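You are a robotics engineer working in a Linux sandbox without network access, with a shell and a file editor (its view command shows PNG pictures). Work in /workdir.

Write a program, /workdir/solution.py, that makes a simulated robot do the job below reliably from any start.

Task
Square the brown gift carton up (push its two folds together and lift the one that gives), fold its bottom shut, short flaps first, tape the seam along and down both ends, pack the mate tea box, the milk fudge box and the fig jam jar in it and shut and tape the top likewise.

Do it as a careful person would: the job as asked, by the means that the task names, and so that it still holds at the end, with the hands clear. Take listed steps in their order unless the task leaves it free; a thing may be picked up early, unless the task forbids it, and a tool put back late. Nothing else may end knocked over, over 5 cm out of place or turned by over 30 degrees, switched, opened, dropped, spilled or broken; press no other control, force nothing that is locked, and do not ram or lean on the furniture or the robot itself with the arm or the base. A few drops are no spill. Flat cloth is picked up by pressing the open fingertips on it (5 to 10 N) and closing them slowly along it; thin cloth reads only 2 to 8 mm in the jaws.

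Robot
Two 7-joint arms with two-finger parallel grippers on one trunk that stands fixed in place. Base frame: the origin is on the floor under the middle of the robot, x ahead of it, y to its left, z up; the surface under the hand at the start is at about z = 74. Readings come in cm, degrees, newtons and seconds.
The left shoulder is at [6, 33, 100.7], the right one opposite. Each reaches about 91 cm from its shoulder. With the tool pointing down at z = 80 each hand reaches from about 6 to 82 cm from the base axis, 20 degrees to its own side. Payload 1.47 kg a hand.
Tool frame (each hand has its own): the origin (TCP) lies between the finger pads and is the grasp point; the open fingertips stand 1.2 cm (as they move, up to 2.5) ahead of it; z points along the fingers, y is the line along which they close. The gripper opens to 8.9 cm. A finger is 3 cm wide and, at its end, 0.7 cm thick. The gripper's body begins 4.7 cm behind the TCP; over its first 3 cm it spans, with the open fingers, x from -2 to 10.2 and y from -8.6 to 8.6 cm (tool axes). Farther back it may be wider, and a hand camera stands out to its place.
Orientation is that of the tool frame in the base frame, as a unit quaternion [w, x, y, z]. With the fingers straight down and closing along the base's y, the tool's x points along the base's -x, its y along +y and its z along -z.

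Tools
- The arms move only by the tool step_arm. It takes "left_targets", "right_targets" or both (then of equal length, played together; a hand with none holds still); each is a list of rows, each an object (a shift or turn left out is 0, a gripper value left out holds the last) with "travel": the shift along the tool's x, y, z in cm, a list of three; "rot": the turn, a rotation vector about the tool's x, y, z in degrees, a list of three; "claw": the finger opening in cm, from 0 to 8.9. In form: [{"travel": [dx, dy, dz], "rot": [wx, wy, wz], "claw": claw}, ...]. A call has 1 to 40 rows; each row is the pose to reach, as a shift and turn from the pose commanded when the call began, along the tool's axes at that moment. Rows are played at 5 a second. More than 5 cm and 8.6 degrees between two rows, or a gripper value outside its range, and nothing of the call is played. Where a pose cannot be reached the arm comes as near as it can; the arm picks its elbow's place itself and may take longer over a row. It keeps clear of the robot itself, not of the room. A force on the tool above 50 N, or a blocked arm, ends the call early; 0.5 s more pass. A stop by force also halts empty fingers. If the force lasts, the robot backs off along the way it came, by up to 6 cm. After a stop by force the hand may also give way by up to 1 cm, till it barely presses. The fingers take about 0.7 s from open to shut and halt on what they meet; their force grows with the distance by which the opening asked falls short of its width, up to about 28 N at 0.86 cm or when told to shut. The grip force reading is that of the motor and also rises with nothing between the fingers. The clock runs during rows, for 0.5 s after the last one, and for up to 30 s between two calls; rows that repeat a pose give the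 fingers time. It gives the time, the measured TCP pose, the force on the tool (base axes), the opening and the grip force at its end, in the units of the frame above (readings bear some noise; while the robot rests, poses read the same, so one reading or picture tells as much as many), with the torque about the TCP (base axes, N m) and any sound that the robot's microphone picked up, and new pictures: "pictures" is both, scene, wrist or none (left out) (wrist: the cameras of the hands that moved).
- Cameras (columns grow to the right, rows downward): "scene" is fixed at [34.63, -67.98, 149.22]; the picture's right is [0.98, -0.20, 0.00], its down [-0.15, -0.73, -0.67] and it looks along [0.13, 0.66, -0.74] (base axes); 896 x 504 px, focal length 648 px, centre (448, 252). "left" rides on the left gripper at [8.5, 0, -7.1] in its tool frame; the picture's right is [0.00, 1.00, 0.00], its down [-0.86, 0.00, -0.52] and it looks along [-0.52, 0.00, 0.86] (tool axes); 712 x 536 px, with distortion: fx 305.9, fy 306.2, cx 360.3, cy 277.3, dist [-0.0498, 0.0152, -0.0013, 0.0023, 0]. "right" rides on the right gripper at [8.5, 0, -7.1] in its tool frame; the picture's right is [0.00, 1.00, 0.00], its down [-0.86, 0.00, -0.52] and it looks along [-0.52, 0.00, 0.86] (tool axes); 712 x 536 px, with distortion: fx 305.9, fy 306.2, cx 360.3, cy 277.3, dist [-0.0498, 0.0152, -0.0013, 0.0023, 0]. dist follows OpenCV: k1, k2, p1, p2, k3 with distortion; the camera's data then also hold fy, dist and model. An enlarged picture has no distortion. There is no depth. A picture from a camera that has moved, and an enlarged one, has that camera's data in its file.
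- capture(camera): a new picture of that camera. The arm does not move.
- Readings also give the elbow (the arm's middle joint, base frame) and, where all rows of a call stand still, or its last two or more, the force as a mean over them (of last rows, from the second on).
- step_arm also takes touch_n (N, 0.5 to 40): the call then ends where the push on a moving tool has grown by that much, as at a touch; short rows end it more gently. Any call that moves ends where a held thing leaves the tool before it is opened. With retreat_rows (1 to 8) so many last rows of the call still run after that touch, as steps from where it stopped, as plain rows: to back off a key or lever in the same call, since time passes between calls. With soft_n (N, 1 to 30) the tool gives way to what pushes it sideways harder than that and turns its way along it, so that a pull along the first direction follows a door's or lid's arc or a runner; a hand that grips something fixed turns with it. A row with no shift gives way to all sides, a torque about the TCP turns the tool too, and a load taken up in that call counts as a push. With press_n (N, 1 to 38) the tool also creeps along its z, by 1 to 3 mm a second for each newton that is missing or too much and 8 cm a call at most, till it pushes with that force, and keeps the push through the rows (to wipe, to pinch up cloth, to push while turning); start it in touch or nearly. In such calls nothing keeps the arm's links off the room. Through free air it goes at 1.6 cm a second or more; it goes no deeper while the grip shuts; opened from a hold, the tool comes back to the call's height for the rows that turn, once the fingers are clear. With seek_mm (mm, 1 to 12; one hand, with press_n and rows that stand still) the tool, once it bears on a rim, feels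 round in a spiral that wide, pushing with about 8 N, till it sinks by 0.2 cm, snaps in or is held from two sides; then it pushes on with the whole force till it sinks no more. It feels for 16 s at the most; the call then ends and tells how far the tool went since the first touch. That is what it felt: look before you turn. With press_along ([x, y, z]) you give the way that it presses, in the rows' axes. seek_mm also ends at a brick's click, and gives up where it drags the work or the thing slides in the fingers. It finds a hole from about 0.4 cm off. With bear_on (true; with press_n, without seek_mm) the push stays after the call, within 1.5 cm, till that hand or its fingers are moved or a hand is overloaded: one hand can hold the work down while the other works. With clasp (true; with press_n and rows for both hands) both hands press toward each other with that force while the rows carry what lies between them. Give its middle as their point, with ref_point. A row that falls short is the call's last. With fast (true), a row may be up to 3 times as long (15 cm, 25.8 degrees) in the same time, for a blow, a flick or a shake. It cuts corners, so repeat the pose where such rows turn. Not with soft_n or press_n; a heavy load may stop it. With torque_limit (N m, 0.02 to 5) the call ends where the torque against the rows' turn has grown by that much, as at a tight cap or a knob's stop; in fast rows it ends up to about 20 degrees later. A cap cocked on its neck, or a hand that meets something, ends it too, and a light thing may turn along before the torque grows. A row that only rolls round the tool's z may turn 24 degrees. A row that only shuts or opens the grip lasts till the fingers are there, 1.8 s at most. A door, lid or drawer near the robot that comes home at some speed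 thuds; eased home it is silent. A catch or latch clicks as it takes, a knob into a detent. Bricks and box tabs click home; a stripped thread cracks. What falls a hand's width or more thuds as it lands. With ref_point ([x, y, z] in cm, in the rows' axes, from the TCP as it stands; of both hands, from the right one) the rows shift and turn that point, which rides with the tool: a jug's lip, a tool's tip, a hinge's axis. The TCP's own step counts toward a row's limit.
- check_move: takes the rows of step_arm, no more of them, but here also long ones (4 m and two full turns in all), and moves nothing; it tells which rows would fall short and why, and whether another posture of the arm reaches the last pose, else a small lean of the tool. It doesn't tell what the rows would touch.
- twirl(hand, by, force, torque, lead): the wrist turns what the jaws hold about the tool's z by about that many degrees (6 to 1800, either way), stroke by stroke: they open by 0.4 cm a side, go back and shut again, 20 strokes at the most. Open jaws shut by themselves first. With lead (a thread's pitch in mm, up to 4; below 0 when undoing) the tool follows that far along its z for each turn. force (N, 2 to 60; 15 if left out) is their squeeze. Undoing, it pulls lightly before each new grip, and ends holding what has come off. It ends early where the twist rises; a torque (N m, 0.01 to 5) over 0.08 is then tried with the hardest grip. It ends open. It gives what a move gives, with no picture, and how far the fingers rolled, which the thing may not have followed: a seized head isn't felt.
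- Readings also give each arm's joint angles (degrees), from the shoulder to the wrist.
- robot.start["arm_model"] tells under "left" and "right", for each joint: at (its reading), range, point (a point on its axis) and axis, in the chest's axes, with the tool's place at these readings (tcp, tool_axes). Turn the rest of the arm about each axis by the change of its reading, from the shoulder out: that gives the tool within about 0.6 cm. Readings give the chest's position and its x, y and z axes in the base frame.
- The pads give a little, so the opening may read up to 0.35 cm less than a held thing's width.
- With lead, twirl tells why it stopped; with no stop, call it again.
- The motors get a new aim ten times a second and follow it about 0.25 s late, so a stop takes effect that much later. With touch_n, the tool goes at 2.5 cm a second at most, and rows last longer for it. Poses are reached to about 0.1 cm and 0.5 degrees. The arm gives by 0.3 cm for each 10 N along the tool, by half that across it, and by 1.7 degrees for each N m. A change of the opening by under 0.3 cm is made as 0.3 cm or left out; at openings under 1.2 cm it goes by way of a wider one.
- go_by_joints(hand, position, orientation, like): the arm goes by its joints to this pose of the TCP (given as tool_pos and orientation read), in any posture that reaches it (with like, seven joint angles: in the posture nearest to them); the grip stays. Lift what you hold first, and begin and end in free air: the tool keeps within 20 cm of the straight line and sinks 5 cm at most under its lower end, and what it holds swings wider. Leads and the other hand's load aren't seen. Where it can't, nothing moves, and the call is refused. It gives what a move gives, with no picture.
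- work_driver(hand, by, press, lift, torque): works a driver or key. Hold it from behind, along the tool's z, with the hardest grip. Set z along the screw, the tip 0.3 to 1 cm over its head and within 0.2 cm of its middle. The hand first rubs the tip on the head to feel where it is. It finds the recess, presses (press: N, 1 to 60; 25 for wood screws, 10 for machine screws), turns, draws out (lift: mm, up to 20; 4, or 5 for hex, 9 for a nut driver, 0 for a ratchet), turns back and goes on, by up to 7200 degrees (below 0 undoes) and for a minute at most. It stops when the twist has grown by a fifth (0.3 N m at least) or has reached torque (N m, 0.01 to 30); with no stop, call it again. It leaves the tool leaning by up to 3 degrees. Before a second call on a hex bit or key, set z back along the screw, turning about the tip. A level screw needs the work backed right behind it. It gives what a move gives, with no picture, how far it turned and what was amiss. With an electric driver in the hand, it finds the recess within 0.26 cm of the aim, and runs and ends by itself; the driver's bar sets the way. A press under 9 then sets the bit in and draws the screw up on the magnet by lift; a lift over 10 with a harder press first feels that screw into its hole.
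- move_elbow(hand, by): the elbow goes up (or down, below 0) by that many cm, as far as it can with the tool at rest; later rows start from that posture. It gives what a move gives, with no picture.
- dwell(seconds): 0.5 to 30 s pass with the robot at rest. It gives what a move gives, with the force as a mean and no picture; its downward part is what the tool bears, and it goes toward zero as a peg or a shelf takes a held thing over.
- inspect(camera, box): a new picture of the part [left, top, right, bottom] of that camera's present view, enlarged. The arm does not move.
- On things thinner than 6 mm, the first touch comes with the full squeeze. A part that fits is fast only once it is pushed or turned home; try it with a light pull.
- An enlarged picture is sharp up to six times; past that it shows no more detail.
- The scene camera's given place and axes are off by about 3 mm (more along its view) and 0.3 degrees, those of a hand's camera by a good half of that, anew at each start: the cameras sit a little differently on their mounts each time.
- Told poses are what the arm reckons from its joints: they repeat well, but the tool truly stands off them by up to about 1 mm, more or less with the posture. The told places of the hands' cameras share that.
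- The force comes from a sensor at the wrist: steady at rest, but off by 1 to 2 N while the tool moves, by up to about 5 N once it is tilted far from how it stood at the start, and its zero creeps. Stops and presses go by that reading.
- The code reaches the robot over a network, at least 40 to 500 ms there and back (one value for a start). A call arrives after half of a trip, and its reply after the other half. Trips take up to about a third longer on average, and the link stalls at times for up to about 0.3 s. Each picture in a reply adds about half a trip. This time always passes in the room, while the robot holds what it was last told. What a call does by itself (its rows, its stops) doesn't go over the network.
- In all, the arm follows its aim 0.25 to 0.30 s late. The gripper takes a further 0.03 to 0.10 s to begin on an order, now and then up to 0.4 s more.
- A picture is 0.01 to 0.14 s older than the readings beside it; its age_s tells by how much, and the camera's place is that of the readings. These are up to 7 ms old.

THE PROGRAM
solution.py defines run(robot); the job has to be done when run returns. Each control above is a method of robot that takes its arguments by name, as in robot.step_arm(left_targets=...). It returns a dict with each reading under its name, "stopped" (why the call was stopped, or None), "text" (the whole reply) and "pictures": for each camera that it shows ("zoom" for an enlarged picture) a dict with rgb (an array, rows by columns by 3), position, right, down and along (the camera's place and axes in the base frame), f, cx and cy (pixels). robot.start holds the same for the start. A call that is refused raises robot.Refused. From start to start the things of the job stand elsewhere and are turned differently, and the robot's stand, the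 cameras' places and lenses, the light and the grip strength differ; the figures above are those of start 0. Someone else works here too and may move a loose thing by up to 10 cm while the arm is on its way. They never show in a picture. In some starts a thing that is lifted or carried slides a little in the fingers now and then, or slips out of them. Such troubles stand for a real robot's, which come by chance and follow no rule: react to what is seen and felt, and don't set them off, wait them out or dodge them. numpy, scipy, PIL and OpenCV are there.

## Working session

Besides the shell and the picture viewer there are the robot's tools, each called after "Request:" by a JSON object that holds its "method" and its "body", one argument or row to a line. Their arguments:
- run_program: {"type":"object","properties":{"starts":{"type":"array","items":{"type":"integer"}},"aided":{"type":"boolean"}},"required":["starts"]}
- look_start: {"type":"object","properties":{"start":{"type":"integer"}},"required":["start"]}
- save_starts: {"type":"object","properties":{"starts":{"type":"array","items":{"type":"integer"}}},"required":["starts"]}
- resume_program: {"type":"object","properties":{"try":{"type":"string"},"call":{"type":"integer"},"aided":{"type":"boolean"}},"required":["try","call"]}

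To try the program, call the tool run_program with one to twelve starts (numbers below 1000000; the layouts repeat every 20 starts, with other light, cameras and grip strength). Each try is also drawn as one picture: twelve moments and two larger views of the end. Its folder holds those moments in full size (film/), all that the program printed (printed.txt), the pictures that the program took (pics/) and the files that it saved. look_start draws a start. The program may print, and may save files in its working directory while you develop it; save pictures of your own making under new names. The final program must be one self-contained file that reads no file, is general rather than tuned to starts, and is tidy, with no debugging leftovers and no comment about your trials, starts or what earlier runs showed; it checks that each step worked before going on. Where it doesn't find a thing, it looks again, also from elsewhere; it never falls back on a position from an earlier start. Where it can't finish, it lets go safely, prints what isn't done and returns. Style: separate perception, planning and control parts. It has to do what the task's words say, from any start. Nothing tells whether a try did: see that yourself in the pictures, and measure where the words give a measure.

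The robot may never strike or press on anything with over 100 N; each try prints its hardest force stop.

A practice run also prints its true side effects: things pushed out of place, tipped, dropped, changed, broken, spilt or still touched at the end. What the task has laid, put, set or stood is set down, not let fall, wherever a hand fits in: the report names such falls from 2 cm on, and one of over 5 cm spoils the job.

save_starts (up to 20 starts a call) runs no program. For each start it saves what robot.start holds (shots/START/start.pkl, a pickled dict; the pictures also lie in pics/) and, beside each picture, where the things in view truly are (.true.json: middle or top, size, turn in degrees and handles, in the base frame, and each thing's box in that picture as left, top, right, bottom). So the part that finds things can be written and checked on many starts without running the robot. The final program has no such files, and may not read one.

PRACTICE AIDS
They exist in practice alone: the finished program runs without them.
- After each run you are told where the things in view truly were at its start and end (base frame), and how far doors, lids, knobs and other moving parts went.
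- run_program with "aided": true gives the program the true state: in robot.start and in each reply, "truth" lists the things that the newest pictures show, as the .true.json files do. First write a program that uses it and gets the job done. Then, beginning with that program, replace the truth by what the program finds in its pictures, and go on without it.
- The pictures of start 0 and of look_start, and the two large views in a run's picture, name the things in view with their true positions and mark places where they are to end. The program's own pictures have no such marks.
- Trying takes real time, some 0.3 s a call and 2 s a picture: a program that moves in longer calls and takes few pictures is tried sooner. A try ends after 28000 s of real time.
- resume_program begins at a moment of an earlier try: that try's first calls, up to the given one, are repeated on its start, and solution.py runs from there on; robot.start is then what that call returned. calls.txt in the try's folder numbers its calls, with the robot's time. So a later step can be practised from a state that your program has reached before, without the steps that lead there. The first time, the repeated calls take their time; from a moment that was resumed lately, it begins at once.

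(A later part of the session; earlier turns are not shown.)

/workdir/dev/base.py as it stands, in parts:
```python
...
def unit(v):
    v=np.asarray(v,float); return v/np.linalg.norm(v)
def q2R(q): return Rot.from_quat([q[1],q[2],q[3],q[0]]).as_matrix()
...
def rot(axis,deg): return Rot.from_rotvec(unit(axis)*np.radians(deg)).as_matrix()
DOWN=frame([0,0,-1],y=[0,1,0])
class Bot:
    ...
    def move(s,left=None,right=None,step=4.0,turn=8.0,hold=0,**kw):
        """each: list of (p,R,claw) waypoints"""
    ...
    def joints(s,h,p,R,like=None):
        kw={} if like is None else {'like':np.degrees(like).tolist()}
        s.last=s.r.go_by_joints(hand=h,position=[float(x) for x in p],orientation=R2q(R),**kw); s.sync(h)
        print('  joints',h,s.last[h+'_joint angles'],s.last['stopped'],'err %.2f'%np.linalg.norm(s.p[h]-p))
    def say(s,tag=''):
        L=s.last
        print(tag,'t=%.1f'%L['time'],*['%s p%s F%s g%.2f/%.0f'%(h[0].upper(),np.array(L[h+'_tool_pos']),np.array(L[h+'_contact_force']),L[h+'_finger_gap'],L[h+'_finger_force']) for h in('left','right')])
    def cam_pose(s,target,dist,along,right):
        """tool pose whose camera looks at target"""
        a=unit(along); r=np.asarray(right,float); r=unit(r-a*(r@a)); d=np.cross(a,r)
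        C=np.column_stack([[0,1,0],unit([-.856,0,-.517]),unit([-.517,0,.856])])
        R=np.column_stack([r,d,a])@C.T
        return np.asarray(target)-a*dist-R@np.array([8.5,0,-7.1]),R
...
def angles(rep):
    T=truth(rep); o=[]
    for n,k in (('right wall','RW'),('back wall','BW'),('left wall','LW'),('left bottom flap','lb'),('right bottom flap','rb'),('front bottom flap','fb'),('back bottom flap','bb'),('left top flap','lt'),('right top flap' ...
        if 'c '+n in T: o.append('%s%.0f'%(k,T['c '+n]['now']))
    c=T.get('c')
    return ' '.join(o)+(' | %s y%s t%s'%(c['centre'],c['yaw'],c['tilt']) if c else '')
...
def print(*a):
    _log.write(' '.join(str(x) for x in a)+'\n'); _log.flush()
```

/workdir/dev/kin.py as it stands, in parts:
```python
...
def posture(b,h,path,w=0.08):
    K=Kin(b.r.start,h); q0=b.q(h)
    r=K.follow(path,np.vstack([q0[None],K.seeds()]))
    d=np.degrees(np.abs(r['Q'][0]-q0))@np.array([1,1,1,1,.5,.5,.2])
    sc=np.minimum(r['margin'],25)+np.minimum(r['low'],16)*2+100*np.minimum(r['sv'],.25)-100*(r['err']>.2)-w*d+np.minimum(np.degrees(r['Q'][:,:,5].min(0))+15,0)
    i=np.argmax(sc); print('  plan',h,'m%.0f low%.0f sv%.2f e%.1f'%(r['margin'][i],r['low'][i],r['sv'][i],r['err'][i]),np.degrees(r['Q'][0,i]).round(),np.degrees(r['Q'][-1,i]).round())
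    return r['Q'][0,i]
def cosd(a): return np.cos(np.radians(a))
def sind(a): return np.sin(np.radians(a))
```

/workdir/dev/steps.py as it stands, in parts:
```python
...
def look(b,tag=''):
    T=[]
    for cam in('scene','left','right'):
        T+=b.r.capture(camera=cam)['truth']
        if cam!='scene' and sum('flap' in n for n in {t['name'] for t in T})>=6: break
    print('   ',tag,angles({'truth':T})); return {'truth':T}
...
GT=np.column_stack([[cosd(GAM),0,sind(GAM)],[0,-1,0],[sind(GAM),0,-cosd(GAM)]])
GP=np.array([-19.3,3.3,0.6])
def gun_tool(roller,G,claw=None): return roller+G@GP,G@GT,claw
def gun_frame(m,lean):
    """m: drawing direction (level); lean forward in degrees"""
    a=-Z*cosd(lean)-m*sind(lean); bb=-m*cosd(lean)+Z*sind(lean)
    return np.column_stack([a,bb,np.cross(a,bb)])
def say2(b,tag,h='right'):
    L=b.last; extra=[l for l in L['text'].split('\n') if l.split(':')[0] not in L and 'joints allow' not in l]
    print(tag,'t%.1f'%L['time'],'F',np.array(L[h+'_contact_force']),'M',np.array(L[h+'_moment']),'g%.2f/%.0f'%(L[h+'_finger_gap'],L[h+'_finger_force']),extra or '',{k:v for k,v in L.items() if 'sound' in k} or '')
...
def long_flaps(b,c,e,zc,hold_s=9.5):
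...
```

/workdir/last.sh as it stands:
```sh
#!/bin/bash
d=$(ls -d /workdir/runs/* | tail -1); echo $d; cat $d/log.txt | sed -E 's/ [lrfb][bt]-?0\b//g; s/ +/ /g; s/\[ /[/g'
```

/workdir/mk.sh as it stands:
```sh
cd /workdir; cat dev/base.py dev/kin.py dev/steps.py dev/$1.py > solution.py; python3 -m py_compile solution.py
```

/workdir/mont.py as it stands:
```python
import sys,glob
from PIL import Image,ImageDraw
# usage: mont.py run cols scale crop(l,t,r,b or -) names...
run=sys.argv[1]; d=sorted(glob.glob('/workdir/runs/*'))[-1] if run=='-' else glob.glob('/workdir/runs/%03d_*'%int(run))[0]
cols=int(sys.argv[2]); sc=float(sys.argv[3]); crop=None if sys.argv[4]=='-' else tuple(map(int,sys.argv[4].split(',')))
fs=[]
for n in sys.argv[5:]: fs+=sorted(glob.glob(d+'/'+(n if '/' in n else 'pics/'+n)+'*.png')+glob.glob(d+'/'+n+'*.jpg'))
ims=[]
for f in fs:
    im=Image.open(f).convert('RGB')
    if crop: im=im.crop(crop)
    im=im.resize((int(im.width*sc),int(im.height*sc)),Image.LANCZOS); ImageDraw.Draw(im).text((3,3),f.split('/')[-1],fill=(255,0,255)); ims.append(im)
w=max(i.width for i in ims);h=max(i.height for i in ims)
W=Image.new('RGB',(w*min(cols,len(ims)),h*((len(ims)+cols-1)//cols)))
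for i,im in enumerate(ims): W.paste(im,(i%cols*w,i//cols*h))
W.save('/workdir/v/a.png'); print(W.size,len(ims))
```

```bash
cd /workdir
cat > dev/e9.py <<'E'
def run(robot):
    b=Bot(robot)
    e=unit([.342,.94,0]); top=np.array([46.55,-15.55,92.83]); f=np.cross(e,Z)
    b.move(left=(b.p['left']-.5*Z,None,None),hold=2); b.say('hold')
    W=lambda s,z,l:gun_tool(top+s*e+z*Z,gun_frame(e,l))
    use=[W(*x)[:2] for x in[(-20,8,-20),(-18,-5,-20),(-13.5,-5,-20),(-13.5,0,-20),(-10,1.2,-10),(-5,1.2,0),(0,1.2,0),(5,1.2,10)]]
    G=rot(Z,10); roller=np.r_[47.9,-48.6,76.9]+G@[14.1,-5,0]
    p,R,_=gun_tool(roller,G)
    b.joints('right',p+15*Z,R,posture(b,'right',[(p+15*Z,R),(p+7*Z,R),(p,R)]))
    b.move(right=[(p+4*Z,R,5),(p,R,5)],step=2); b.move(right=(p,R,0),hold=5); say2(b,'grip')
    b.move(right=(p+30*Z,R,0),step=2,hold=2); say2(b,'lift')
    b.joints('right',*use[0],posture(b,'right',use))
    def st(tag,pts,**kw):
        r=b.move(right=[W(*x) for x in pts],pictures='both',**kw); say2(b,tag); print('    ',angles(r),np.array(r['left_contact_force']),(b.p['right']-(b.R['right']@GT.T)@GP-top)@np.array([e,f,Z]).T); return r
    st('near',[(-18,-5,-20),(-14.6,-5,-20)],step=2,hold=3)
    st('touch',[(-13.3,-5,-20)],step=.2,hold=2)
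    st('press',[(-12.9,-5,-20)],step=.2,hold=5)
    st('up',[(-12.9,-2.5,-20)],step=.3)
    st('up',[(-12.9,-0.2,-20)],step=.3)
    st('edge',[(-12.2-.9*cosd(a),-.1+.95*sind(a),-20) for a in(20,45,70,90)],step=.3)
    st('top',[(-8,.85,-10)],step=.5,turn=3)
    st('top',[(-2,.85,0)],step=.5,turn=3)
E
sh mk.sh e9
```

```text
(no output)
```

Request:
{"method": "resume_program", "body": {
  "try": "020_start0",
  "call": 75,
  "aided": true
}}

```text
start 0: the program ran to its end; ended at 220 s after 14 calls; force stops 0; side effects: gift carton back bottom is still touched; gift carton front bottom is still touched; gift tape gun is still touched; picture: runs/021_start0/film.png
truly, at the start (base frame, cm): brown gift carton middle [47.9, -6.2, 74.2], turned -110.0 degrees; mate tea box middle [42.2, 16.9, 76.0], turned -154.0 degrees; brown gift carton inside top [43.7, -4.7, 82.8], turned -110.0 degrees; milk fudge box middle [54.4, 27.5, 75.5], turned 64.0 degrees; fig jam jar middle [41.1, 29.4, 77.0], turned -80.0 degrees; brown gift carton back bottom flap middle [33.4, -19.1, 75.2], turned to 0.0 degrees (shut 90.0, open 0.0); brown gift carton back wall middle [42.2, -22.2, 75.2], turned to 178.0 degrees (shut 90.0, open 0.0); brown gift carton right bottom flap middle [32.6, -22.5, 74.5], turned to -0.0 degrees (shut 90.0, open 0.0); brown gift carton front bottom flap middle [39.1, -3.1, 74.2], turned to 0.0 degrees (shut 90.0, open 0.0); brown gift carton right wall middle [41.0, -25.6, 74.5], turned to 2.0 degrees (shut 90.0, open 0.0); brown gift carton left bottom flap middle [40.7, 0.1, 74.9], turned to 0.0 degrees (shut 90.0, open 0.0); brown gift carton left wall middle [49.1, -2.9, 74.9], turned to 2.0 degrees (shut 90.0, open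 0.0); brown gift carton back top flap middle [51.0, -25.4, 75.2], turned to 0.0 degrees (shut 90.0, open 0.0); brown gift carton right top flap middle [49.5, -28.6, 74.5], turned to -0.0 degrees (shut 90.0, open 0.0); brown gift carton front top flap middle [56.8, -9.4, 74.2], turned to 0.0 degrees (shut 90.0, open 0.0); brown gift carton left top flap middle [57.6, -6.0, 74.9], turned to 0.0 degrees (shut 90.0, open 0.0)
truly, at the end (base frame, cm): brown gift carton middle [38.6, -12.4, 87.6], turned -110.0 degrees; mate tea box middle [42.2, 16.9, 76.0], turned -154.0 degrees; brown gift carton inside top [46.8, -15.2, 92.1], turned -110.0 degrees; fig jam jar middle [41.1, 29.4, 77.0], turned -80.0 degrees; brown gift carton left bottom flap middle [49.3, -8.0, 92.3], turned to 90.0 degrees (shut 90.0, open 0.0); red tape gun middle [44.2, -22.1, 108.2], turned 66.0 degrees; brown gift carton left wall middle [50.9, -3.9, 87.6], turned to 88.9 degrees (shut 90.0, open 0.0); brown gift carton front bottom flap middle [42.7, -13.8, 92.7], turned to 90.3 degrees (shut 90.0, open 0.0); brown gift carton back bottom flap middle [50.8, -17.0, 92.7], turned to 90.3 degrees (shut 90.0, open 0.0); brown gift carton back wall middle [54.9, -18.4, 87.6], turned to 91.1 degrees (shut 90.0, open 0.0); brown gift carton left top flap middle [50.9, -3.9, 78.7], turned to -0.0 degrees (shut 90.0, open 0.0); brown gift carton right bottom flap middle [44.2, -22.8, 92.3], turned to 90.0 degrees (shut 90.0, open 0.0); brown gift carton front top flap middle [38.6, -12.3, 78.3], turned to -0.9 degrees (shut 90.0, open 0.0); brown gift carton back top flap middle [54.7, -18.4, 78.3], turned to 2.8 degrees (shut 90.0, open 0.0); brown gift carton right wall middle [42.7, -26.9, 87.6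], turned to 88.9 degrees (shut 90.0, open 0.0); brown gift carton right top flap middle [42.7, -26.9, 78.7], turned to -0.0 degrees (shut 90.0, open 0.0)
truly, parts that move: brown gift carton back bottom flap turns from 90 (shut) to 0 (open) degrees: 0 at the start, -0.4 to 90.3 on the way, 90.3 at the end; brown gift carton back wall turns from 90 (shut) to 0 (open) degrees: 178 at the start, 91.1 to 178 on the way, 91.1 at the end; brown gift carton right bottom flap turns from 90 (shut) to 0 (open) degrees: -0 at the start, -0 to 92.9 on the way, 90 at the end; brown gift carton front bottom flap turns from 90 (shut) to 0 (open) degrees: 0 at the start, 0 to 90.3 on the way, 90.3 at the end; brown gift carton right wall turns from 90 (shut) to 0 (open) degrees: 2 at the start, 2 to 88.9 on the way, 88.9 at the end; brown gift carton left bottom flap turns from 90 (shut) to 0 (open) degrees: 0 at the start, 0 to 93.3 on the way, 90 at the end; brown gift carton left wall turns from 90 (shut) to 0 (open) degrees: 2 at the start, 2 to 88.9 on the way, 88.9 at the end; brown gift carton back top flap turns from 90 (shut) to 0 (open) degrees: 0 at the start, -0.1 to 3 on the way, 2.8 at the end
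```

```bash
cd /workdir && ./last.sh | cut -c1-200; ls runs/021*/pics | grep png | tr '\n' ' '; tail -1 runs/021*/calls.txt
```

```text
/workdir/runs/021_start0
hold t=181.5 L p[49.95 -5.7 95.02] F[0. 3.1 10.8] g0.00/23 R p[40.56 -31.94 106.92] F[-0.3 -0.5 -0.4] g0.00/23
 plan right m20 low16 sv0.31 e0.0 [37. -92. -82. 154. -85. 51. 2.] [38. -96. -112. 151. -113. 40. 1.]
 joints right [37.3, -93.6, -81.7, 154.5, -85.7, 51.7, 2.5] None err 0.05
grip t189.2 F [-0.5 -0.3 -0.9] M [0.09 -0.03 0.05] g2.20/28 
lift t193.2 F [-0.1 -0.9 -5.1] M [-0.07 0.18 0.1 ] g2.20/28 
 plan right m13 low23 sv0.36 e0.0 [40. -85. -27. 145. -49. 71. -130.] [56. -13. -7. 115. -49. 74. -103.]
 joints right [31.0, -80.8, -26.6, 146.2, -41.8, 64.2, -135.6] None err 0.02
near t199.9 F [-0.2 -1. -4.9] M [0.03 -0.07 0.11] g2.20/28 
 RW88 BW92 LW88 lb90 rb90 fb90 bb90 ft-1 bt3 | [38.5, -12.5, 87.6] y-110.0 t90 [0.5 2.4 10.8] [-14.6 0. -5. ]
touch t202.3 F [-1. -3. -4.8] M [-0.35 0.12 0.09] g2.20/28 
 RW88 BW92 LW88 lb90 rb90 fb90 bb90 ft-1 bt3 | [38.5, -12.5, 87.6] y-110.0 t90 [0.6 2.5 10.7] [-13.3 -0. -5. ]
press t204.6 F [-2.4 -4.9 -4.6] M [-0.65 0.22 0.05] g2.20/28 
 RW88 BW92 LW88 lb90 rb90 fb90 bb90 ft-1 bt3 | [38.5, -12.5, 87.6] y-110.0 t90 [0.5 2.7 10.7] [-12.9 0. -5. ]
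up t207.1 F [-1.9 -4.5 -5.2] M [-0.73 0.24 0. ] g2.20/28 
 RW88 BW92 LW88 lb90 rb90 fb90 bb90 ft-1 bt3 | [38.5, -12.5, 87.6] y-110.0 t90 [0.5 2.6 10.8] [-12.9 0. -2.5]
up t209.4 F [-1.7 -4.6 -5.5] M [-0.72 0.18 0.01] g2.20/28 
 RW88 BW92 LW88 lb90 rb90 fb90 bb90 ft-1 bt3 | [38.5, -12.4, 87.7] y-110.0 t90 [0.6 3.1 10.8] [-12.9 0. -0.2]
edge t211.7 F [-3.1 -6.6 -2.3] M [-0.83 0.28 0.02] g2.20/28 
 RW88 BW92 LW88 lb90 rb90 fb90 bb90 ft-1 bt3 | [38.5, -12.5, 87.6] y-110.0 t90 [0.9 2.5 10.6] [-12.2 -0. 0.85]
top t215.5 F [-3.4 -11.9 6.7] M [-1.69 0.4 -0.04] g3.04/28 
 RW89 BW91 LW89 lb90 rb90 fb90 bb90 ft-1 bt3 | [38.7, -12.4, 87.6] y-109.0 t90 [1.8 4.8 10.6] [-8. 0. 0.85]
top t220.0 F [-0.8 -1.4 0.1] M [0.18 -0.06 0.12] g2.20/28 
 RW89 BW91 LW89 lb90 rb90 fb90 bb90 ft-1 bt3 | [38.6, -12.4, 87.6] y-110.0 t90 [1.6 4.1 10.8] [-2. 0. 0.85]
104_left.png 112_right.png 112_scene.png 113_right.png 113_scene.png 114_right.png 114_scene.png 115_right.png 115_scene.png 116_right.png 116_scene.png 117_right.png 117_scene.png 118_right.png 118_scene.png 119_right.png 119_scene.png 89 220.0 s step_arm
```

```bash
cd /workdir && python3 mont.py 21 3 0.7 - 114_s 117_s 118_s 119_s 118_r 119_r; ls runs/021_start0/film
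```

```text
(1881, 750) 6
00_133s.png
01_143s.png
02_160s.png
03_169s.png
04_180s.png
05_200s.png
06_202s.png
07_207s.png
08_209s.png
09_212s.png
10_220s.png
11_220s.png
```

View /workdir/v/a.png

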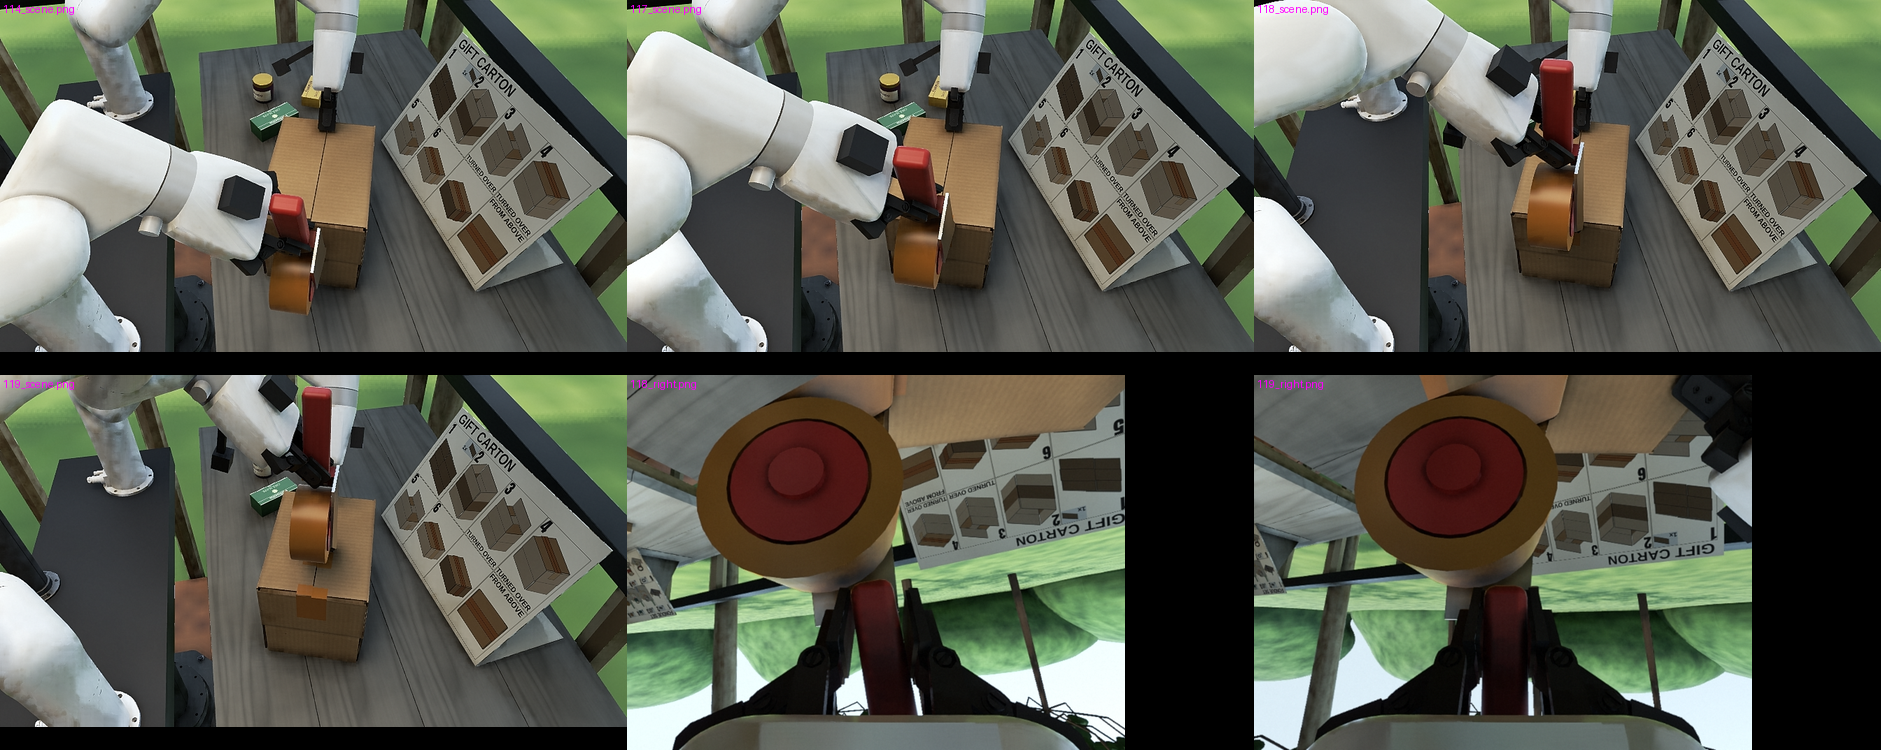

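```bash
cd /workdir
python3 mont.py 21 3 3 330,200,550,420 117_s 118_s 119_s; cat runs/021_start0/calls.txt | tail -10
```

```text
(1980, 660) 3
80 193.2 s step_arm
81 196.8 s go_by_joints
82 199.9 s step_arm
83 202.3 s step_arm
84 204.6 s step_arm
85 207.1 s step_arm
86 209.4 s step_arm
87 211.7 s step_arm
88 215.5 s step_arm
89 220.0 s step_arm
```

View /workdir/v/a.png

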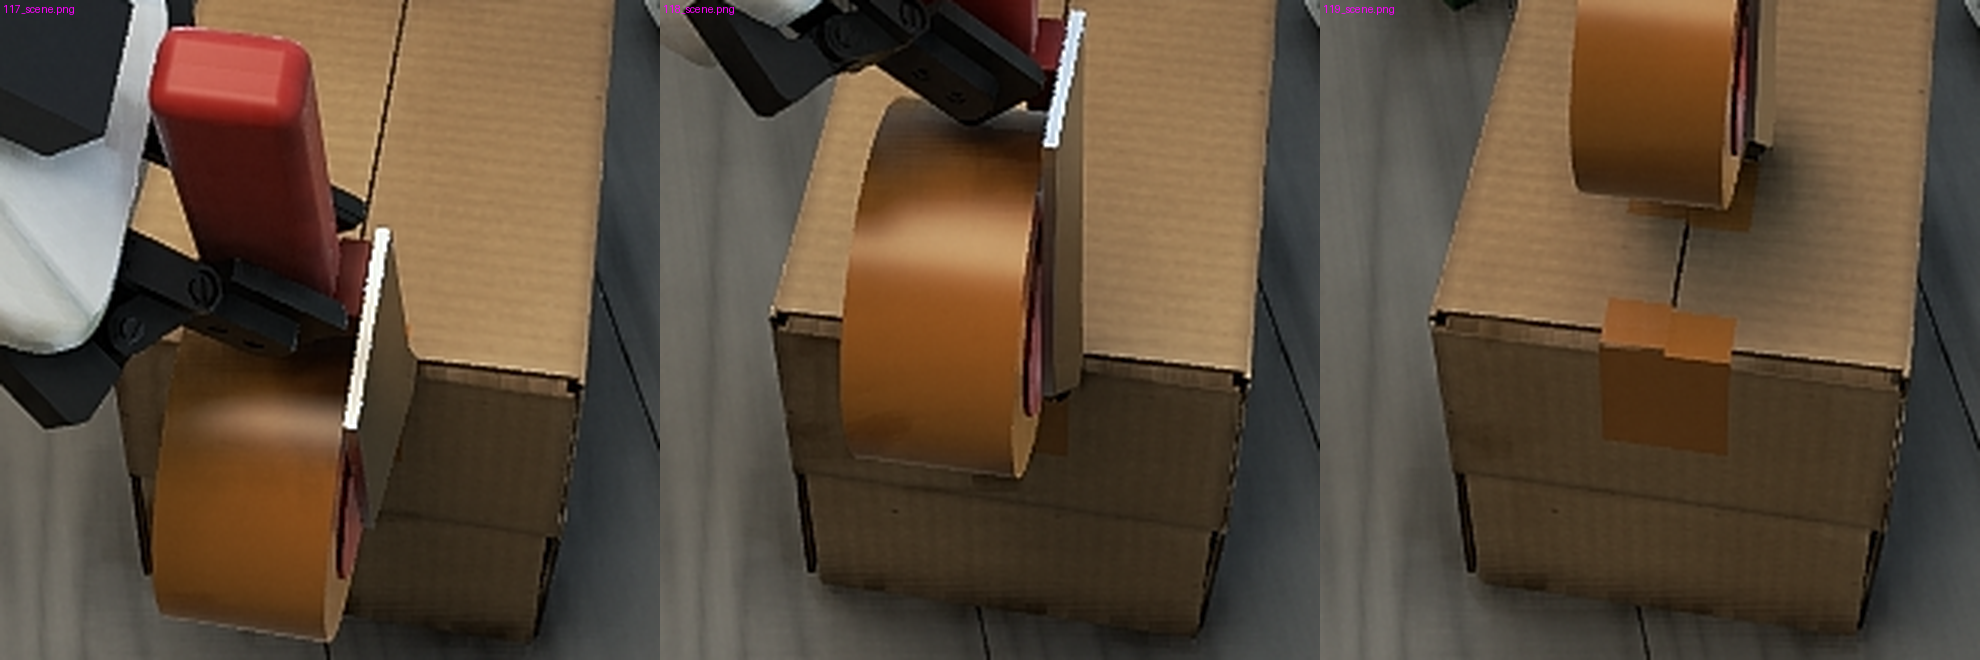

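```bash
cd /workdir && cat > dev/e10.py <<'E'
def run(robot):
    b=Bot(robot)
    e=unit([.342,.94,0]); top=np.array([46.65,-15.45,92.83]); f=np.cross(e,Z)
    W=lambda s,z,l:gun_tool(top+s*e+z*Z,gun_frame(e,l))
    def st(tag,pts,**kw):
        r=b.move(right=[W(*x) for x in pts],pictures='both',**kw); say2(b,tag); print('    ',angles(r),np.array(r['left_contact_force']),(np.array(r['right_tool_pos'])-(q2R(r['right_orientation'])@GT.T)@GP-top)@np.array([e,f,Z]).T); return r
    def shot(): robot.inspect(camera='scene',box=[340,150,600,420])
    st('lift',[(-2,4,0)],step=.5,hold=2)
    st('off',[(-14,12,-25)],step=2,hold=2); shot()
    r=b.move(left=(b.p['left']+6*Z,None,None),step=.5,hold=8,pictures='both'); b.say('free'); print(angles(r)); shot()
    r=b.move(left=(b.p['left']+10*Z+12*e,None,None),step=2,hold=3)
    robot.dwell(seconds=10); look(b)
    st('over',[(-11.5,3,10),(-11.5,1.6,10)],step=1,hold=2)
    st('down',[(-11.5,.9,10)],step=.3,hold=2)
    st('draw',[(-4,.9,10)],step=.5)
    st('draw',[(5,.9,10)],step=.5)
    st('off',[(5,5,10),(-14,12,-25)],step=2,hold=2); shot()
E
sh mk.sh e10
```

```text
(no output)
```

Request:
{"method": "resume_program", "body": {
  "try": "021_start0",
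  "call": 89,
  "aided": true
}}

```text
start 0: the program ran to its end; ended at 263 s after 15 calls; force stops 0; side effects: gift tape gun is still touched; picture: runs/022_start0/film.png
truly, at the start (base frame, cm): brown gift carton middle [47.9, -6.2, 74.2], turned -110.0 degrees; mate tea box middle [42.2, 16.9, 76.0], turned -154.0 degrees; brown gift carton inside top [43.7, -4.7, 82.8], turned -110.0 degrees; milk fudge box middle [54.4, 27.5, 75.5], turned 64.0 degrees; fig jam jar middle [41.1, 29.4, 77.0], turned -80.0 degrees; brown gift carton back bottom flap middle [33.4, -19.1, 75.2], turned to 0.0 degrees (shut 90.0, open 0.0); brown gift carton back wall middle [42.2, -22.2, 75.2], turned to 178.0 degrees (shut 90.0, open 0.0); brown gift carton right bottom flap middle [32.6, -22.5, 74.5], turned to -0.0 degrees (shut 90.0, open 0.0); brown gift carton front bottom flap middle [39.1, -3.1, 74.2], turned to 0.0 degrees (shut 90.0, open 0.0); brown gift carton right wall middle [41.0, -25.6, 74.5], turned to 2.0 degrees (shut 90.0, open 0.0); brown gift carton left bottom flap middle [40.7, 0.1, 74.9], turned to 0.0 degrees (shut 90.0, open 0.0); brown gift carton left wall middle [49.1, -2.9, 74.9], turned to 2.0 degrees (shut 90.0, open 0.0); brown gift carton back top flap middle [51.0, -25.4, 75.2], turned to 0.0 degrees (shut 90.0, open 0.0); brown gift carton right top flap middle [49.5, -28.6, 74.5], turned to -0.0 degrees (shut 90.0, open 0.0); brown gift carton front top flap middle [56.8, -9.4, 74.2], turned to 0.0 degrees (shut 90.0, open 0.0); brown gift carton left top flap middle [57.6, -6.0, 74.9], turned to 0.0 degrees (shut 90.0, open 0.0)
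truly, at the end (base frame, cm): brown gift carton middle [38.5, -12.3, 87.6], turned -110.0 degrees; mate tea box middle [42.2, 16.9, 76.0], turned -154.0 degrees; brown gift carton inside top [46.7, -15.2, 92.1], turned -110.0 degrees; milk fudge box middle [54.4, 27.5, 75.5], turned 64.0 degrees; fig jam jar middle [41.1, 29.4, 77.0], turned -80.0 degrees; red tape gun middle [38.4, -38.7, 115.8], turned 69.0 degrees; brown gift carton left bottom flap middle [49.2, -7.9, 92.3], turned to 90.0 degrees (shut 90.0, open 0.0); brown gift carton left wall middle [50.7, -3.9, 87.6], turned to 88.9 degrees (shut 90.0, open 0.0); brown gift carton front bottom flap middle [42.6, -13.8, 92.7], turned to 90.3 degrees (shut 90.0, open 0.0); brown gift carton back bottom flap middle [50.7, -17.0, 92.7], turned to 90.3 degrees (shut 90.0, open 0.0); brown gift carton back wall middle [54.8, -18.4, 87.6], turned to 91.1 degrees (shut 90.0, open 0.0); brown gift carton left top flap middle [50.7, -3.9, 78.7], turned to -0.0 degrees (shut 90.0, open 0.0); brown gift carton right bottom flap middle [44.1, -22.8, 92.3], turned to 90.0 degrees (shut 90.0, open 0.0); brown gift carton right wall middle [42.6, -26.8, 87.6], turned to 88.9 degrees (shut 90.0, open 0.0); brown gift carton front top flap middle [38.5, -12.3, 78.3], turned to 0.1 degrees (shut 90.0, open 0.0); brown gift carton back top flap middle [54.6, -18.4, 78.3], turned to 1.8 degrees (shut 90.0, open 0.0)
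truly, parts that move: brown gift carton back bottom flap turns from 90 (shut) to 0 (open) degrees: 0 at the start, 0 to 90.3 on the way, 90.3 at the end; brown gift carton back wall turns from 90 (shut) to 0 (open) degrees: 178 at the start, 91.1 to 178 on the way, 91.1 at the end; brown gift carton right bottom flap turns from 90 (shut) to 0 (open) degrees: -0 at the start, -0 to 90 on the way, 90 at the end; brown gift carton front bottom flap turns from 90 (shut) to 0 (open) degrees: 0 at the start, 0 to 90.3 on the way, 90.3 at the end; brown gift carton right wall turns from 90 (shut) to 0 (open) degrees: 2 at the start, 2 to 88.9 on the way, 88.9 at the end; brown gift carton left bottom flap turns from 90 (shut) to 0 (open) degrees: 0 at the start, 0 to 90 on the way, 90 at the end; brown gift carton left wall turns from 90 (shut) to 0 (open) degrees: 2 at the start, 2 to 88.9 on the way, 88.9 at the end; brown gift carton back top flap turns from 90 (shut) to 0 (open) degrees: 0 at the start, 0 to 2.9 on the way, 1.8 at the end
```

```bash
cd /workdir && ./last.sh | cut -c1-200; ls runs/022*/pics | grep png | tr '\n' ' '; tail -1 runs/022*/calls.txt; python3 mont.py 22 3 1 - '*zoom'
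```

```text
/workdir/runs/022_start0
lift t222.6 F [-0.5 -0.7 -4.8] M [0.08 -0.1 0.08] g2.20/28 
 RW89 BW91 LW89 lb90 rb90 fb90 bb90 ft-1 bt3 | [38.6, -12.4, 87.6] y-110.0 t90 [1.5 4.3 10.9] [-2.17 0.11 3.87]
off t225.9 F [-0.4 -0.7 -4.8] M [-0.01 -0.07 0.09] g2.20/29 
 RW89 BW91 LW89 lb90 rb90 fb90 bb90 ft-1 bt3 | [38.6, -12.4, 87.6] y-110.0 t90 [1.4 4.2 10.9] [-14.14 0.11 11.91]
 ! left stopped err 0.77 0.6 [] [-31.9, 55.8, 88.7, 98.1, -28.0, 61.5, -144.5]
free t=230.7 L p[49.92 -5.72 100.31] F[0.8 0.2 -0.2] g0.00/22 R p[37.55 -38.88 120.92] F[-0.3 -0.6 -4.7] g2.20/28
RW89 BW91 LW89 lb90 rb90 fb90 bb90 bt2 | [38.5, -12.3, 87.6] y-110.0 t90
 RW89 BW91 LW89 lb90 rb90 fb90 bb90 bt2 | [38.5, -12.3, 87.6] y-110.0 t90
over t248.8 F [-0.4 -0.7 -5.1] M [0.1 -0.11 0.09] g2.20/28 
 RW89 BW91 LW89 lb90 rb90 fb90 bb90 bt2 | [38.5, -12.3, 87.6] y-110.0 t90 [0.8 0.1 -0.1] [-11.66 0.23 1.49]
down t250.5 F [-0.1 -0.6 -1.4] M [0.16 -0.13 0.1 ] g2.20/28 
 RW89 BW91 LW89 lb90 rb90 fb90 bb90 bt2 | [38.5, -12.3, 87.6] y-110.0 t90 [0.7 0.1 -0.1] [-11.52 0.2 0.92]
draw t254.2 F [-0.9 -2.2 3.6] M [-0.02 -0.01 0.15] g2.20/28 
 RW89 BW91 LW89 lb90 rb90 fb90 bb90 | [38.5, -12.3, 87.6] y-110.0 t90 [0.8 0. -0.2] [-4.12 0.18 0.92]
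draw t258.4 F [-0.6 -2. 3.6] M [-0.05 -0.02 0.12] g2.20/28 
 RW89 BW91 LW89 lb90 rb90 fb90 bb90 bt2 | [38.5, -12.3, 87.6] y-110.0 t90 [0.7 0.1 -0.2] [4.86 0.09 0.93]
off t263.3 F [-0.5 -1.1 -4.8] M [0.03 -0.08 0.13] g2.20/28 
 RW89 BW91 LW89 lb90 rb90 fb90 bb90 bt2 | [38.5, -12.3, 87.6] y-110.0 t90 [0.7 -0.1 -0.3] [-14.19 0.01 11.82]
123_right.png 123_scene.png 124_right.png 124_scene.png 125_right.png 125_scene.png 126_zoom.png 127_left.png 127_scene.png 128_zoom.png 132_scene.png 133_left.png 134_right.png 134_scene.png 135_right.png 135_scene.png 136_right.png 136_scene.png 137_right.png 137_scene.png 138_right.png 138_scene.png 139_zoom.png 104 263.4 s inspect
(2688, 504) 3
```

View /workdir/v/a.png

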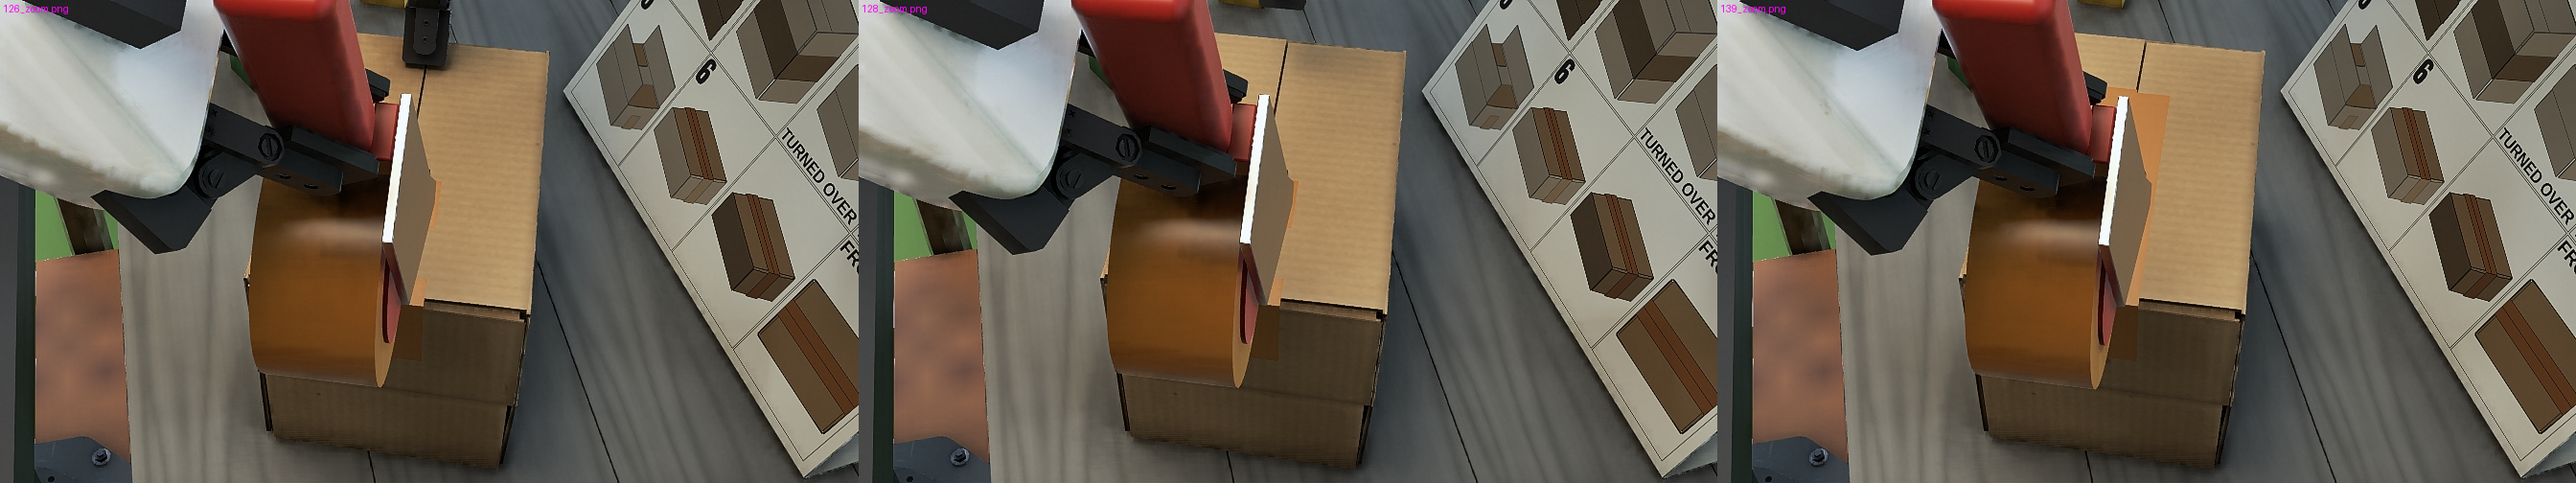

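```bash
cd /workdir
cat > dev/e10.py <<'E'
def run(robot):
    b=Bot(robot)
    e=unit([.342,.94,0]); top=np.array([46.65,-15.35,92.83]); f=np.cross(e,Z)
    W=lambda s,z,l:gun_tool(top+s*e+z*Z,gun_frame(e,l))
    def st(tag,pts,**kw):
        r=b.move(right=[W(*x) for x in pts],pictures='scene',**kw); say2(b,tag); print('    ',angles(r)[-35:],(np.array(r['right_tool_pos'])-(q2R(r['right_orientation'])@GT.T)@GP-top)@np.array([e,f,Z]).T,r['right_joint angles']); return r
    pl,RL=b.cam_pose(top+12*e-2*Z,40,-e*.55-f*.5-Z*.5,f-e)
    b.joints('left',np.array([45,45,105.]),DOWN)
    st('over',[(4,4,10),(4,1.6,20)],step=2,hold=2)
    st('down',[(4,1.0,20)],step=.3,hold=1)
    st('draw',[(11.8,1.0,42)],step=.5,turn=3)
    st('edge',[(12.2+1.15*sind(a),-.1+1.15*cosd(a),42+a/15) for a in(20,45,70,90)],step=.3)
    st('wall',[(13.3,-2.5,48)],step=.3)
    st('wall',[(12.6,-5,48)],step=.3)
    st('off',[(15,-5,48),(16,4,40),(0,12,0),(-30,15,-20)],step=2,hold=2)
    pl,RL=b.cam_pose(top+8*e-2*Z,30,-e*.8-Z*.6,f)
    b.joints('left',pl,RL,posture(b,'left',[(pl,RL)])); robot.capture(camera='left')
E
sh mk.sh e10
```

```text
(no output)
```

Request:
{"method": "resume_program", "body": {
  "try": "022_start0",
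  "call": 104,
  "aided": true
}}

```text
start 0: the program crashed; ended at 289 s after 9 calls; force stops 0; side effects: gift tape gun is still touched; picture: runs/023_start0/film.png
truly, at the start (base frame, cm): brown gift carton middle [47.9, -6.2, 74.2], turned -110.0 degrees; mate tea box middle [42.2, 16.9, 76.0], turned -154.0 degrees; brown gift carton inside top [43.7, -4.7, 82.8], turned -110.0 degrees; milk fudge box middle [54.4, 27.5, 75.5], turned 64.0 degrees; fig jam jar middle [41.1, 29.4, 77.0], turned -80.0 degrees; brown gift carton back bottom flap middle [33.4, -19.1, 75.2], turned to 0.0 degrees (shut 90.0, open 0.0); brown gift carton back wall middle [42.2, -22.2, 75.2], turned to 178.0 degrees (shut 90.0, open 0.0); brown gift carton right bottom flap middle [32.6, -22.5, 74.5], turned to -0.0 degrees (shut 90.0, open 0.0); brown gift carton front bottom flap middle [39.1, -3.1, 74.2], turned to 0.0 degrees (shut 90.0, open 0.0); brown gift carton right wall middle [41.0, -25.6, 74.5], turned to 2.0 degrees (shut 90.0, open 0.0); brown gift carton left bottom flap middle [40.7, 0.1, 74.9], turned to 0.0 degrees (shut 90.0, open 0.0); brown gift carton left wall middle [49.1, -2.9, 74.9], turned to 2.0 degrees (shut 90.0, open 0.0); brown gift carton back top flap middle [51.0, -25.4, 75.2], turned to 0.0 degrees (shut 90.0, open 0.0); brown gift carton right top flap middle [49.5, -28.6, 74.5], turned to -0.0 degrees (shut 90.0, open 0.0); brown gift carton front top flap middle [56.8, -9.4, 74.2], turned to 0.0 degrees (shut 90.0, open 0.0); brown gift carton left top flap middle [57.6, -6.0, 74.9], turned to 0.0 degrees (shut 90.0, open 0.0)
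truly, at the end (base frame, cm): brown gift carton middle [38.2, -13.2, 87.6], turned -109.0 degrees; mate tea box middle [42.2, 16.9, 76.0], turned -154.0 degrees; brown gift carton inside top [46.4, -16.0, 92.1], turned -109.0 degrees; milk fudge box middle [54.4, 27.5, 75.5], turned 64.0 degrees; fig jam jar middle [41.1, 29.4, 77.0], turned -80.0 degrees; red tape gun middle [53.6, 3.9, 101.1], turned -110.0 degrees; brown gift carton left wall middle [50.3, -4.6, 87.6], turned to 88.9 degrees (shut 90.0, open 0.0); brown gift carton left bottom flap middle [48.8, -8.7, 92.3], turned to 90.0 degrees (shut 90.0, open 0.0); brown gift carton left top flap middle [50.3, -4.6, 78.7], turned to -0.0 degrees (shut 90.0, open 0.0); brown gift carton front bottom flap middle [42.2, -14.6, 92.7], turned to 90.3 degrees (shut 90.0, open 0.0); brown gift carton back bottom flap middle [50.4, -17.7, 92.7], turned to 90.2 degrees (shut 90.0, open 0.0); brown gift carton back wall middle [54.5, -19.1, 87.6], turned to 91.1 degrees (shut 90.0, open 0.0); brown gift carton right bottom flap middle [43.8, -23.6, 92.3], turned to 90.0 degrees (shut 90.0, open 0.0); brown gift carton front top flap middle [38.2, -13.2, 78.3], turned to 0.1 degrees (shut 90.0, open 0.0); brown gift carton back top flap middle [54.4, -19.1, 78.3], turned to 1.4 degrees (shut 90.0, open 0.0); leaflet middle [78.5, -12.9, 87.3], turned -83.0 degrees
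truly, parts that move: brown gift carton back bottom flap turns from 90 (shut) to 0 (open) degrees: 0 at the start, 0 to 90.3 on the way, 90.2 at the end; brown gift carton back wall turns from 90 (shut) to 0 (open) degrees: 178 at the start, 91.1 to 178 on the way, 91.1 at the end; brown gift carton right bottom flap turns from 90 (shut) to 0 (open) degrees: -0 at the start, -0 to 90 on the way, 90 at the end; brown gift carton front bottom flap turns from 90 (shut) to 0 (open) degrees: 0 at the start, 0 to 90.3 on the way, 90.3 at the end; brown gift carton right wall turns from 90 (shut) to 0 (open) degrees: 2 at the start, 2 to 88.9 on the way, 88.9 at the end; brown gift carton left bottom flap turns from 90 (shut) to 0 (open) degrees: 0 at the start, 0 to 90 on the way, 90 at the end; brown gift carton left wall turns from 90 (shut) to 0 (open) degrees: 2 at the start, 2 to 88.9 on the way, 88.9 at the end; brown gift carton back top flap turns from 90 (shut) to 0 (open) degrees: 0 at the start, 0 to 2.8 on the way, 1.4 at the end
Traceback (most recent call last):
  File "solution.py", line 307, in run
    st('off',[(15,-5,48),(16,4,40),(0,12,0),(-30,15,-20)],step=2,hold=2)
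    ~~^^^^^^^^^^^^^^^^^^^^^^^^^^^^^^^^^^^^^^^^^^^^^^^^^^^^^^^^^^^^^^^^^^
  File "solution.py", line 298, in st
    r=b.move(right=[W(*x) for x in pts],pictures='scene',**kw); say2(b,tag); print('    ',angles(r)[-35:],(np.array(r['right_tool_pos'])-(q2R(r['right_orientation'])@GT.T)@GP-top)@np.array([e,f,Z]).T,r['right_joint angles']); return r
  File "solution.py", line 56, in move
    s.last=s.r.step_arm(**A,**kw)
           ~~~~~~~~~~~~^^^^^^^^^^
Refused: row 1 steps farther than a row can; nothing moved
```

```bash
cd /workdir && ./last.sh | cut -c1-200; ls runs/023*/pics | grep png | tr '\n' ' '; tail -1 runs/023*/calls.txt; cp $(ls runs/023*/pics/*left.png | tail -1) v/a.png
```

```text
/workdir/runs/023_start0
 joints left [-105.2, 52.4, 119.1, 114.0, -44.0, 96.0, -158.6] None err 0.11
over t270.3 F [-0.5 -1.2 -4.9] M [0.17 -0.12 0.14] g2.20/28 
 2 | [38.5, -12.3, 87.6] y-110.0 t90 [4.26 0.07 1.79] [38.3, -3.6, 12.6, 105.1, -48.4, 81.7, -108.5]
down t271.6 F [0. -1.3 -4.9] M [0.19 -0.06 0.12] g2.20/28 
 2 | [38.5, -12.3, 87.6] y-110.0 t90 [4.26 0.14 1.21] [38.2, -3.6, 12.5, 105.8, -48.5, 81.0, -108.0]
draw t278.4 F [-0.3 -1.4 -4.9] M [0.19 -0.11 0.13] g2.20/28 
 2 | [38.5, -12.3, 87.6] y-110.0 t90 [12.24 0.11 0.99] [54.2, 44.4, 12.1, 46.9, -63.4, 111.4, -125.6]
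 ! right stopped err 2.04 3.8 [] [60.4, 61.3, 2.6, 20.7, -63.1, 115.9, -138.0]
edge t281.1 F [-0.5 -1.2 -5.1] M [0.16 -0.12 0.13] g2.20/28 
 2 | [38.5, -12.3, 87.6] y-110.0 t90 [13.13 0.22 0.81] [60.4, 61.3, 2.6, 20.7, -63.1, 115.9, -138.0]
 ! right stopped err 2.24 2.2 [] [61.1, 62.4, -0.9, 22.1, -59.6, 115.0, -137.5]
wall t283.6 F [-0.8 -1.3 -5.4] M [0.15 -0.18 0.21] g2.20/27 
 2 | [38.4, -12.6, 87.6] y-109.0 t90 [13. 0.04 -0.86] [61.1, 62.4, -0.9, 22.1, -59.6, 115.0, -137.5]
wall t288.5 F [0.2 -1.3 -4.5] M [0.3 -0.05 0.11] g2.20/27 
 2 | [38.2, -13.1, 87.6] y-109.0 t90 [12.4 -0.18 -4.96] [61.1, 60.8, -3.3, 31.6, -55.1, 111.9, -132.5]
 ! right stopped err 62.94 64.8 [] [61.8, 67.9, -7.2, 19.8, -53.2, 113.9, -136.9]
143_zoom.png 145_scene.png 146_scene.png 147_scene.png 148_scene.png 149_scene.png 150_scene.png 112 289.4 s step_armls: cannot access 'runs/023*/pics/*left.png': No such file or directory
cp: missing destination file operand after 'v/a.png'
Try 'cp --help' for more information.
```

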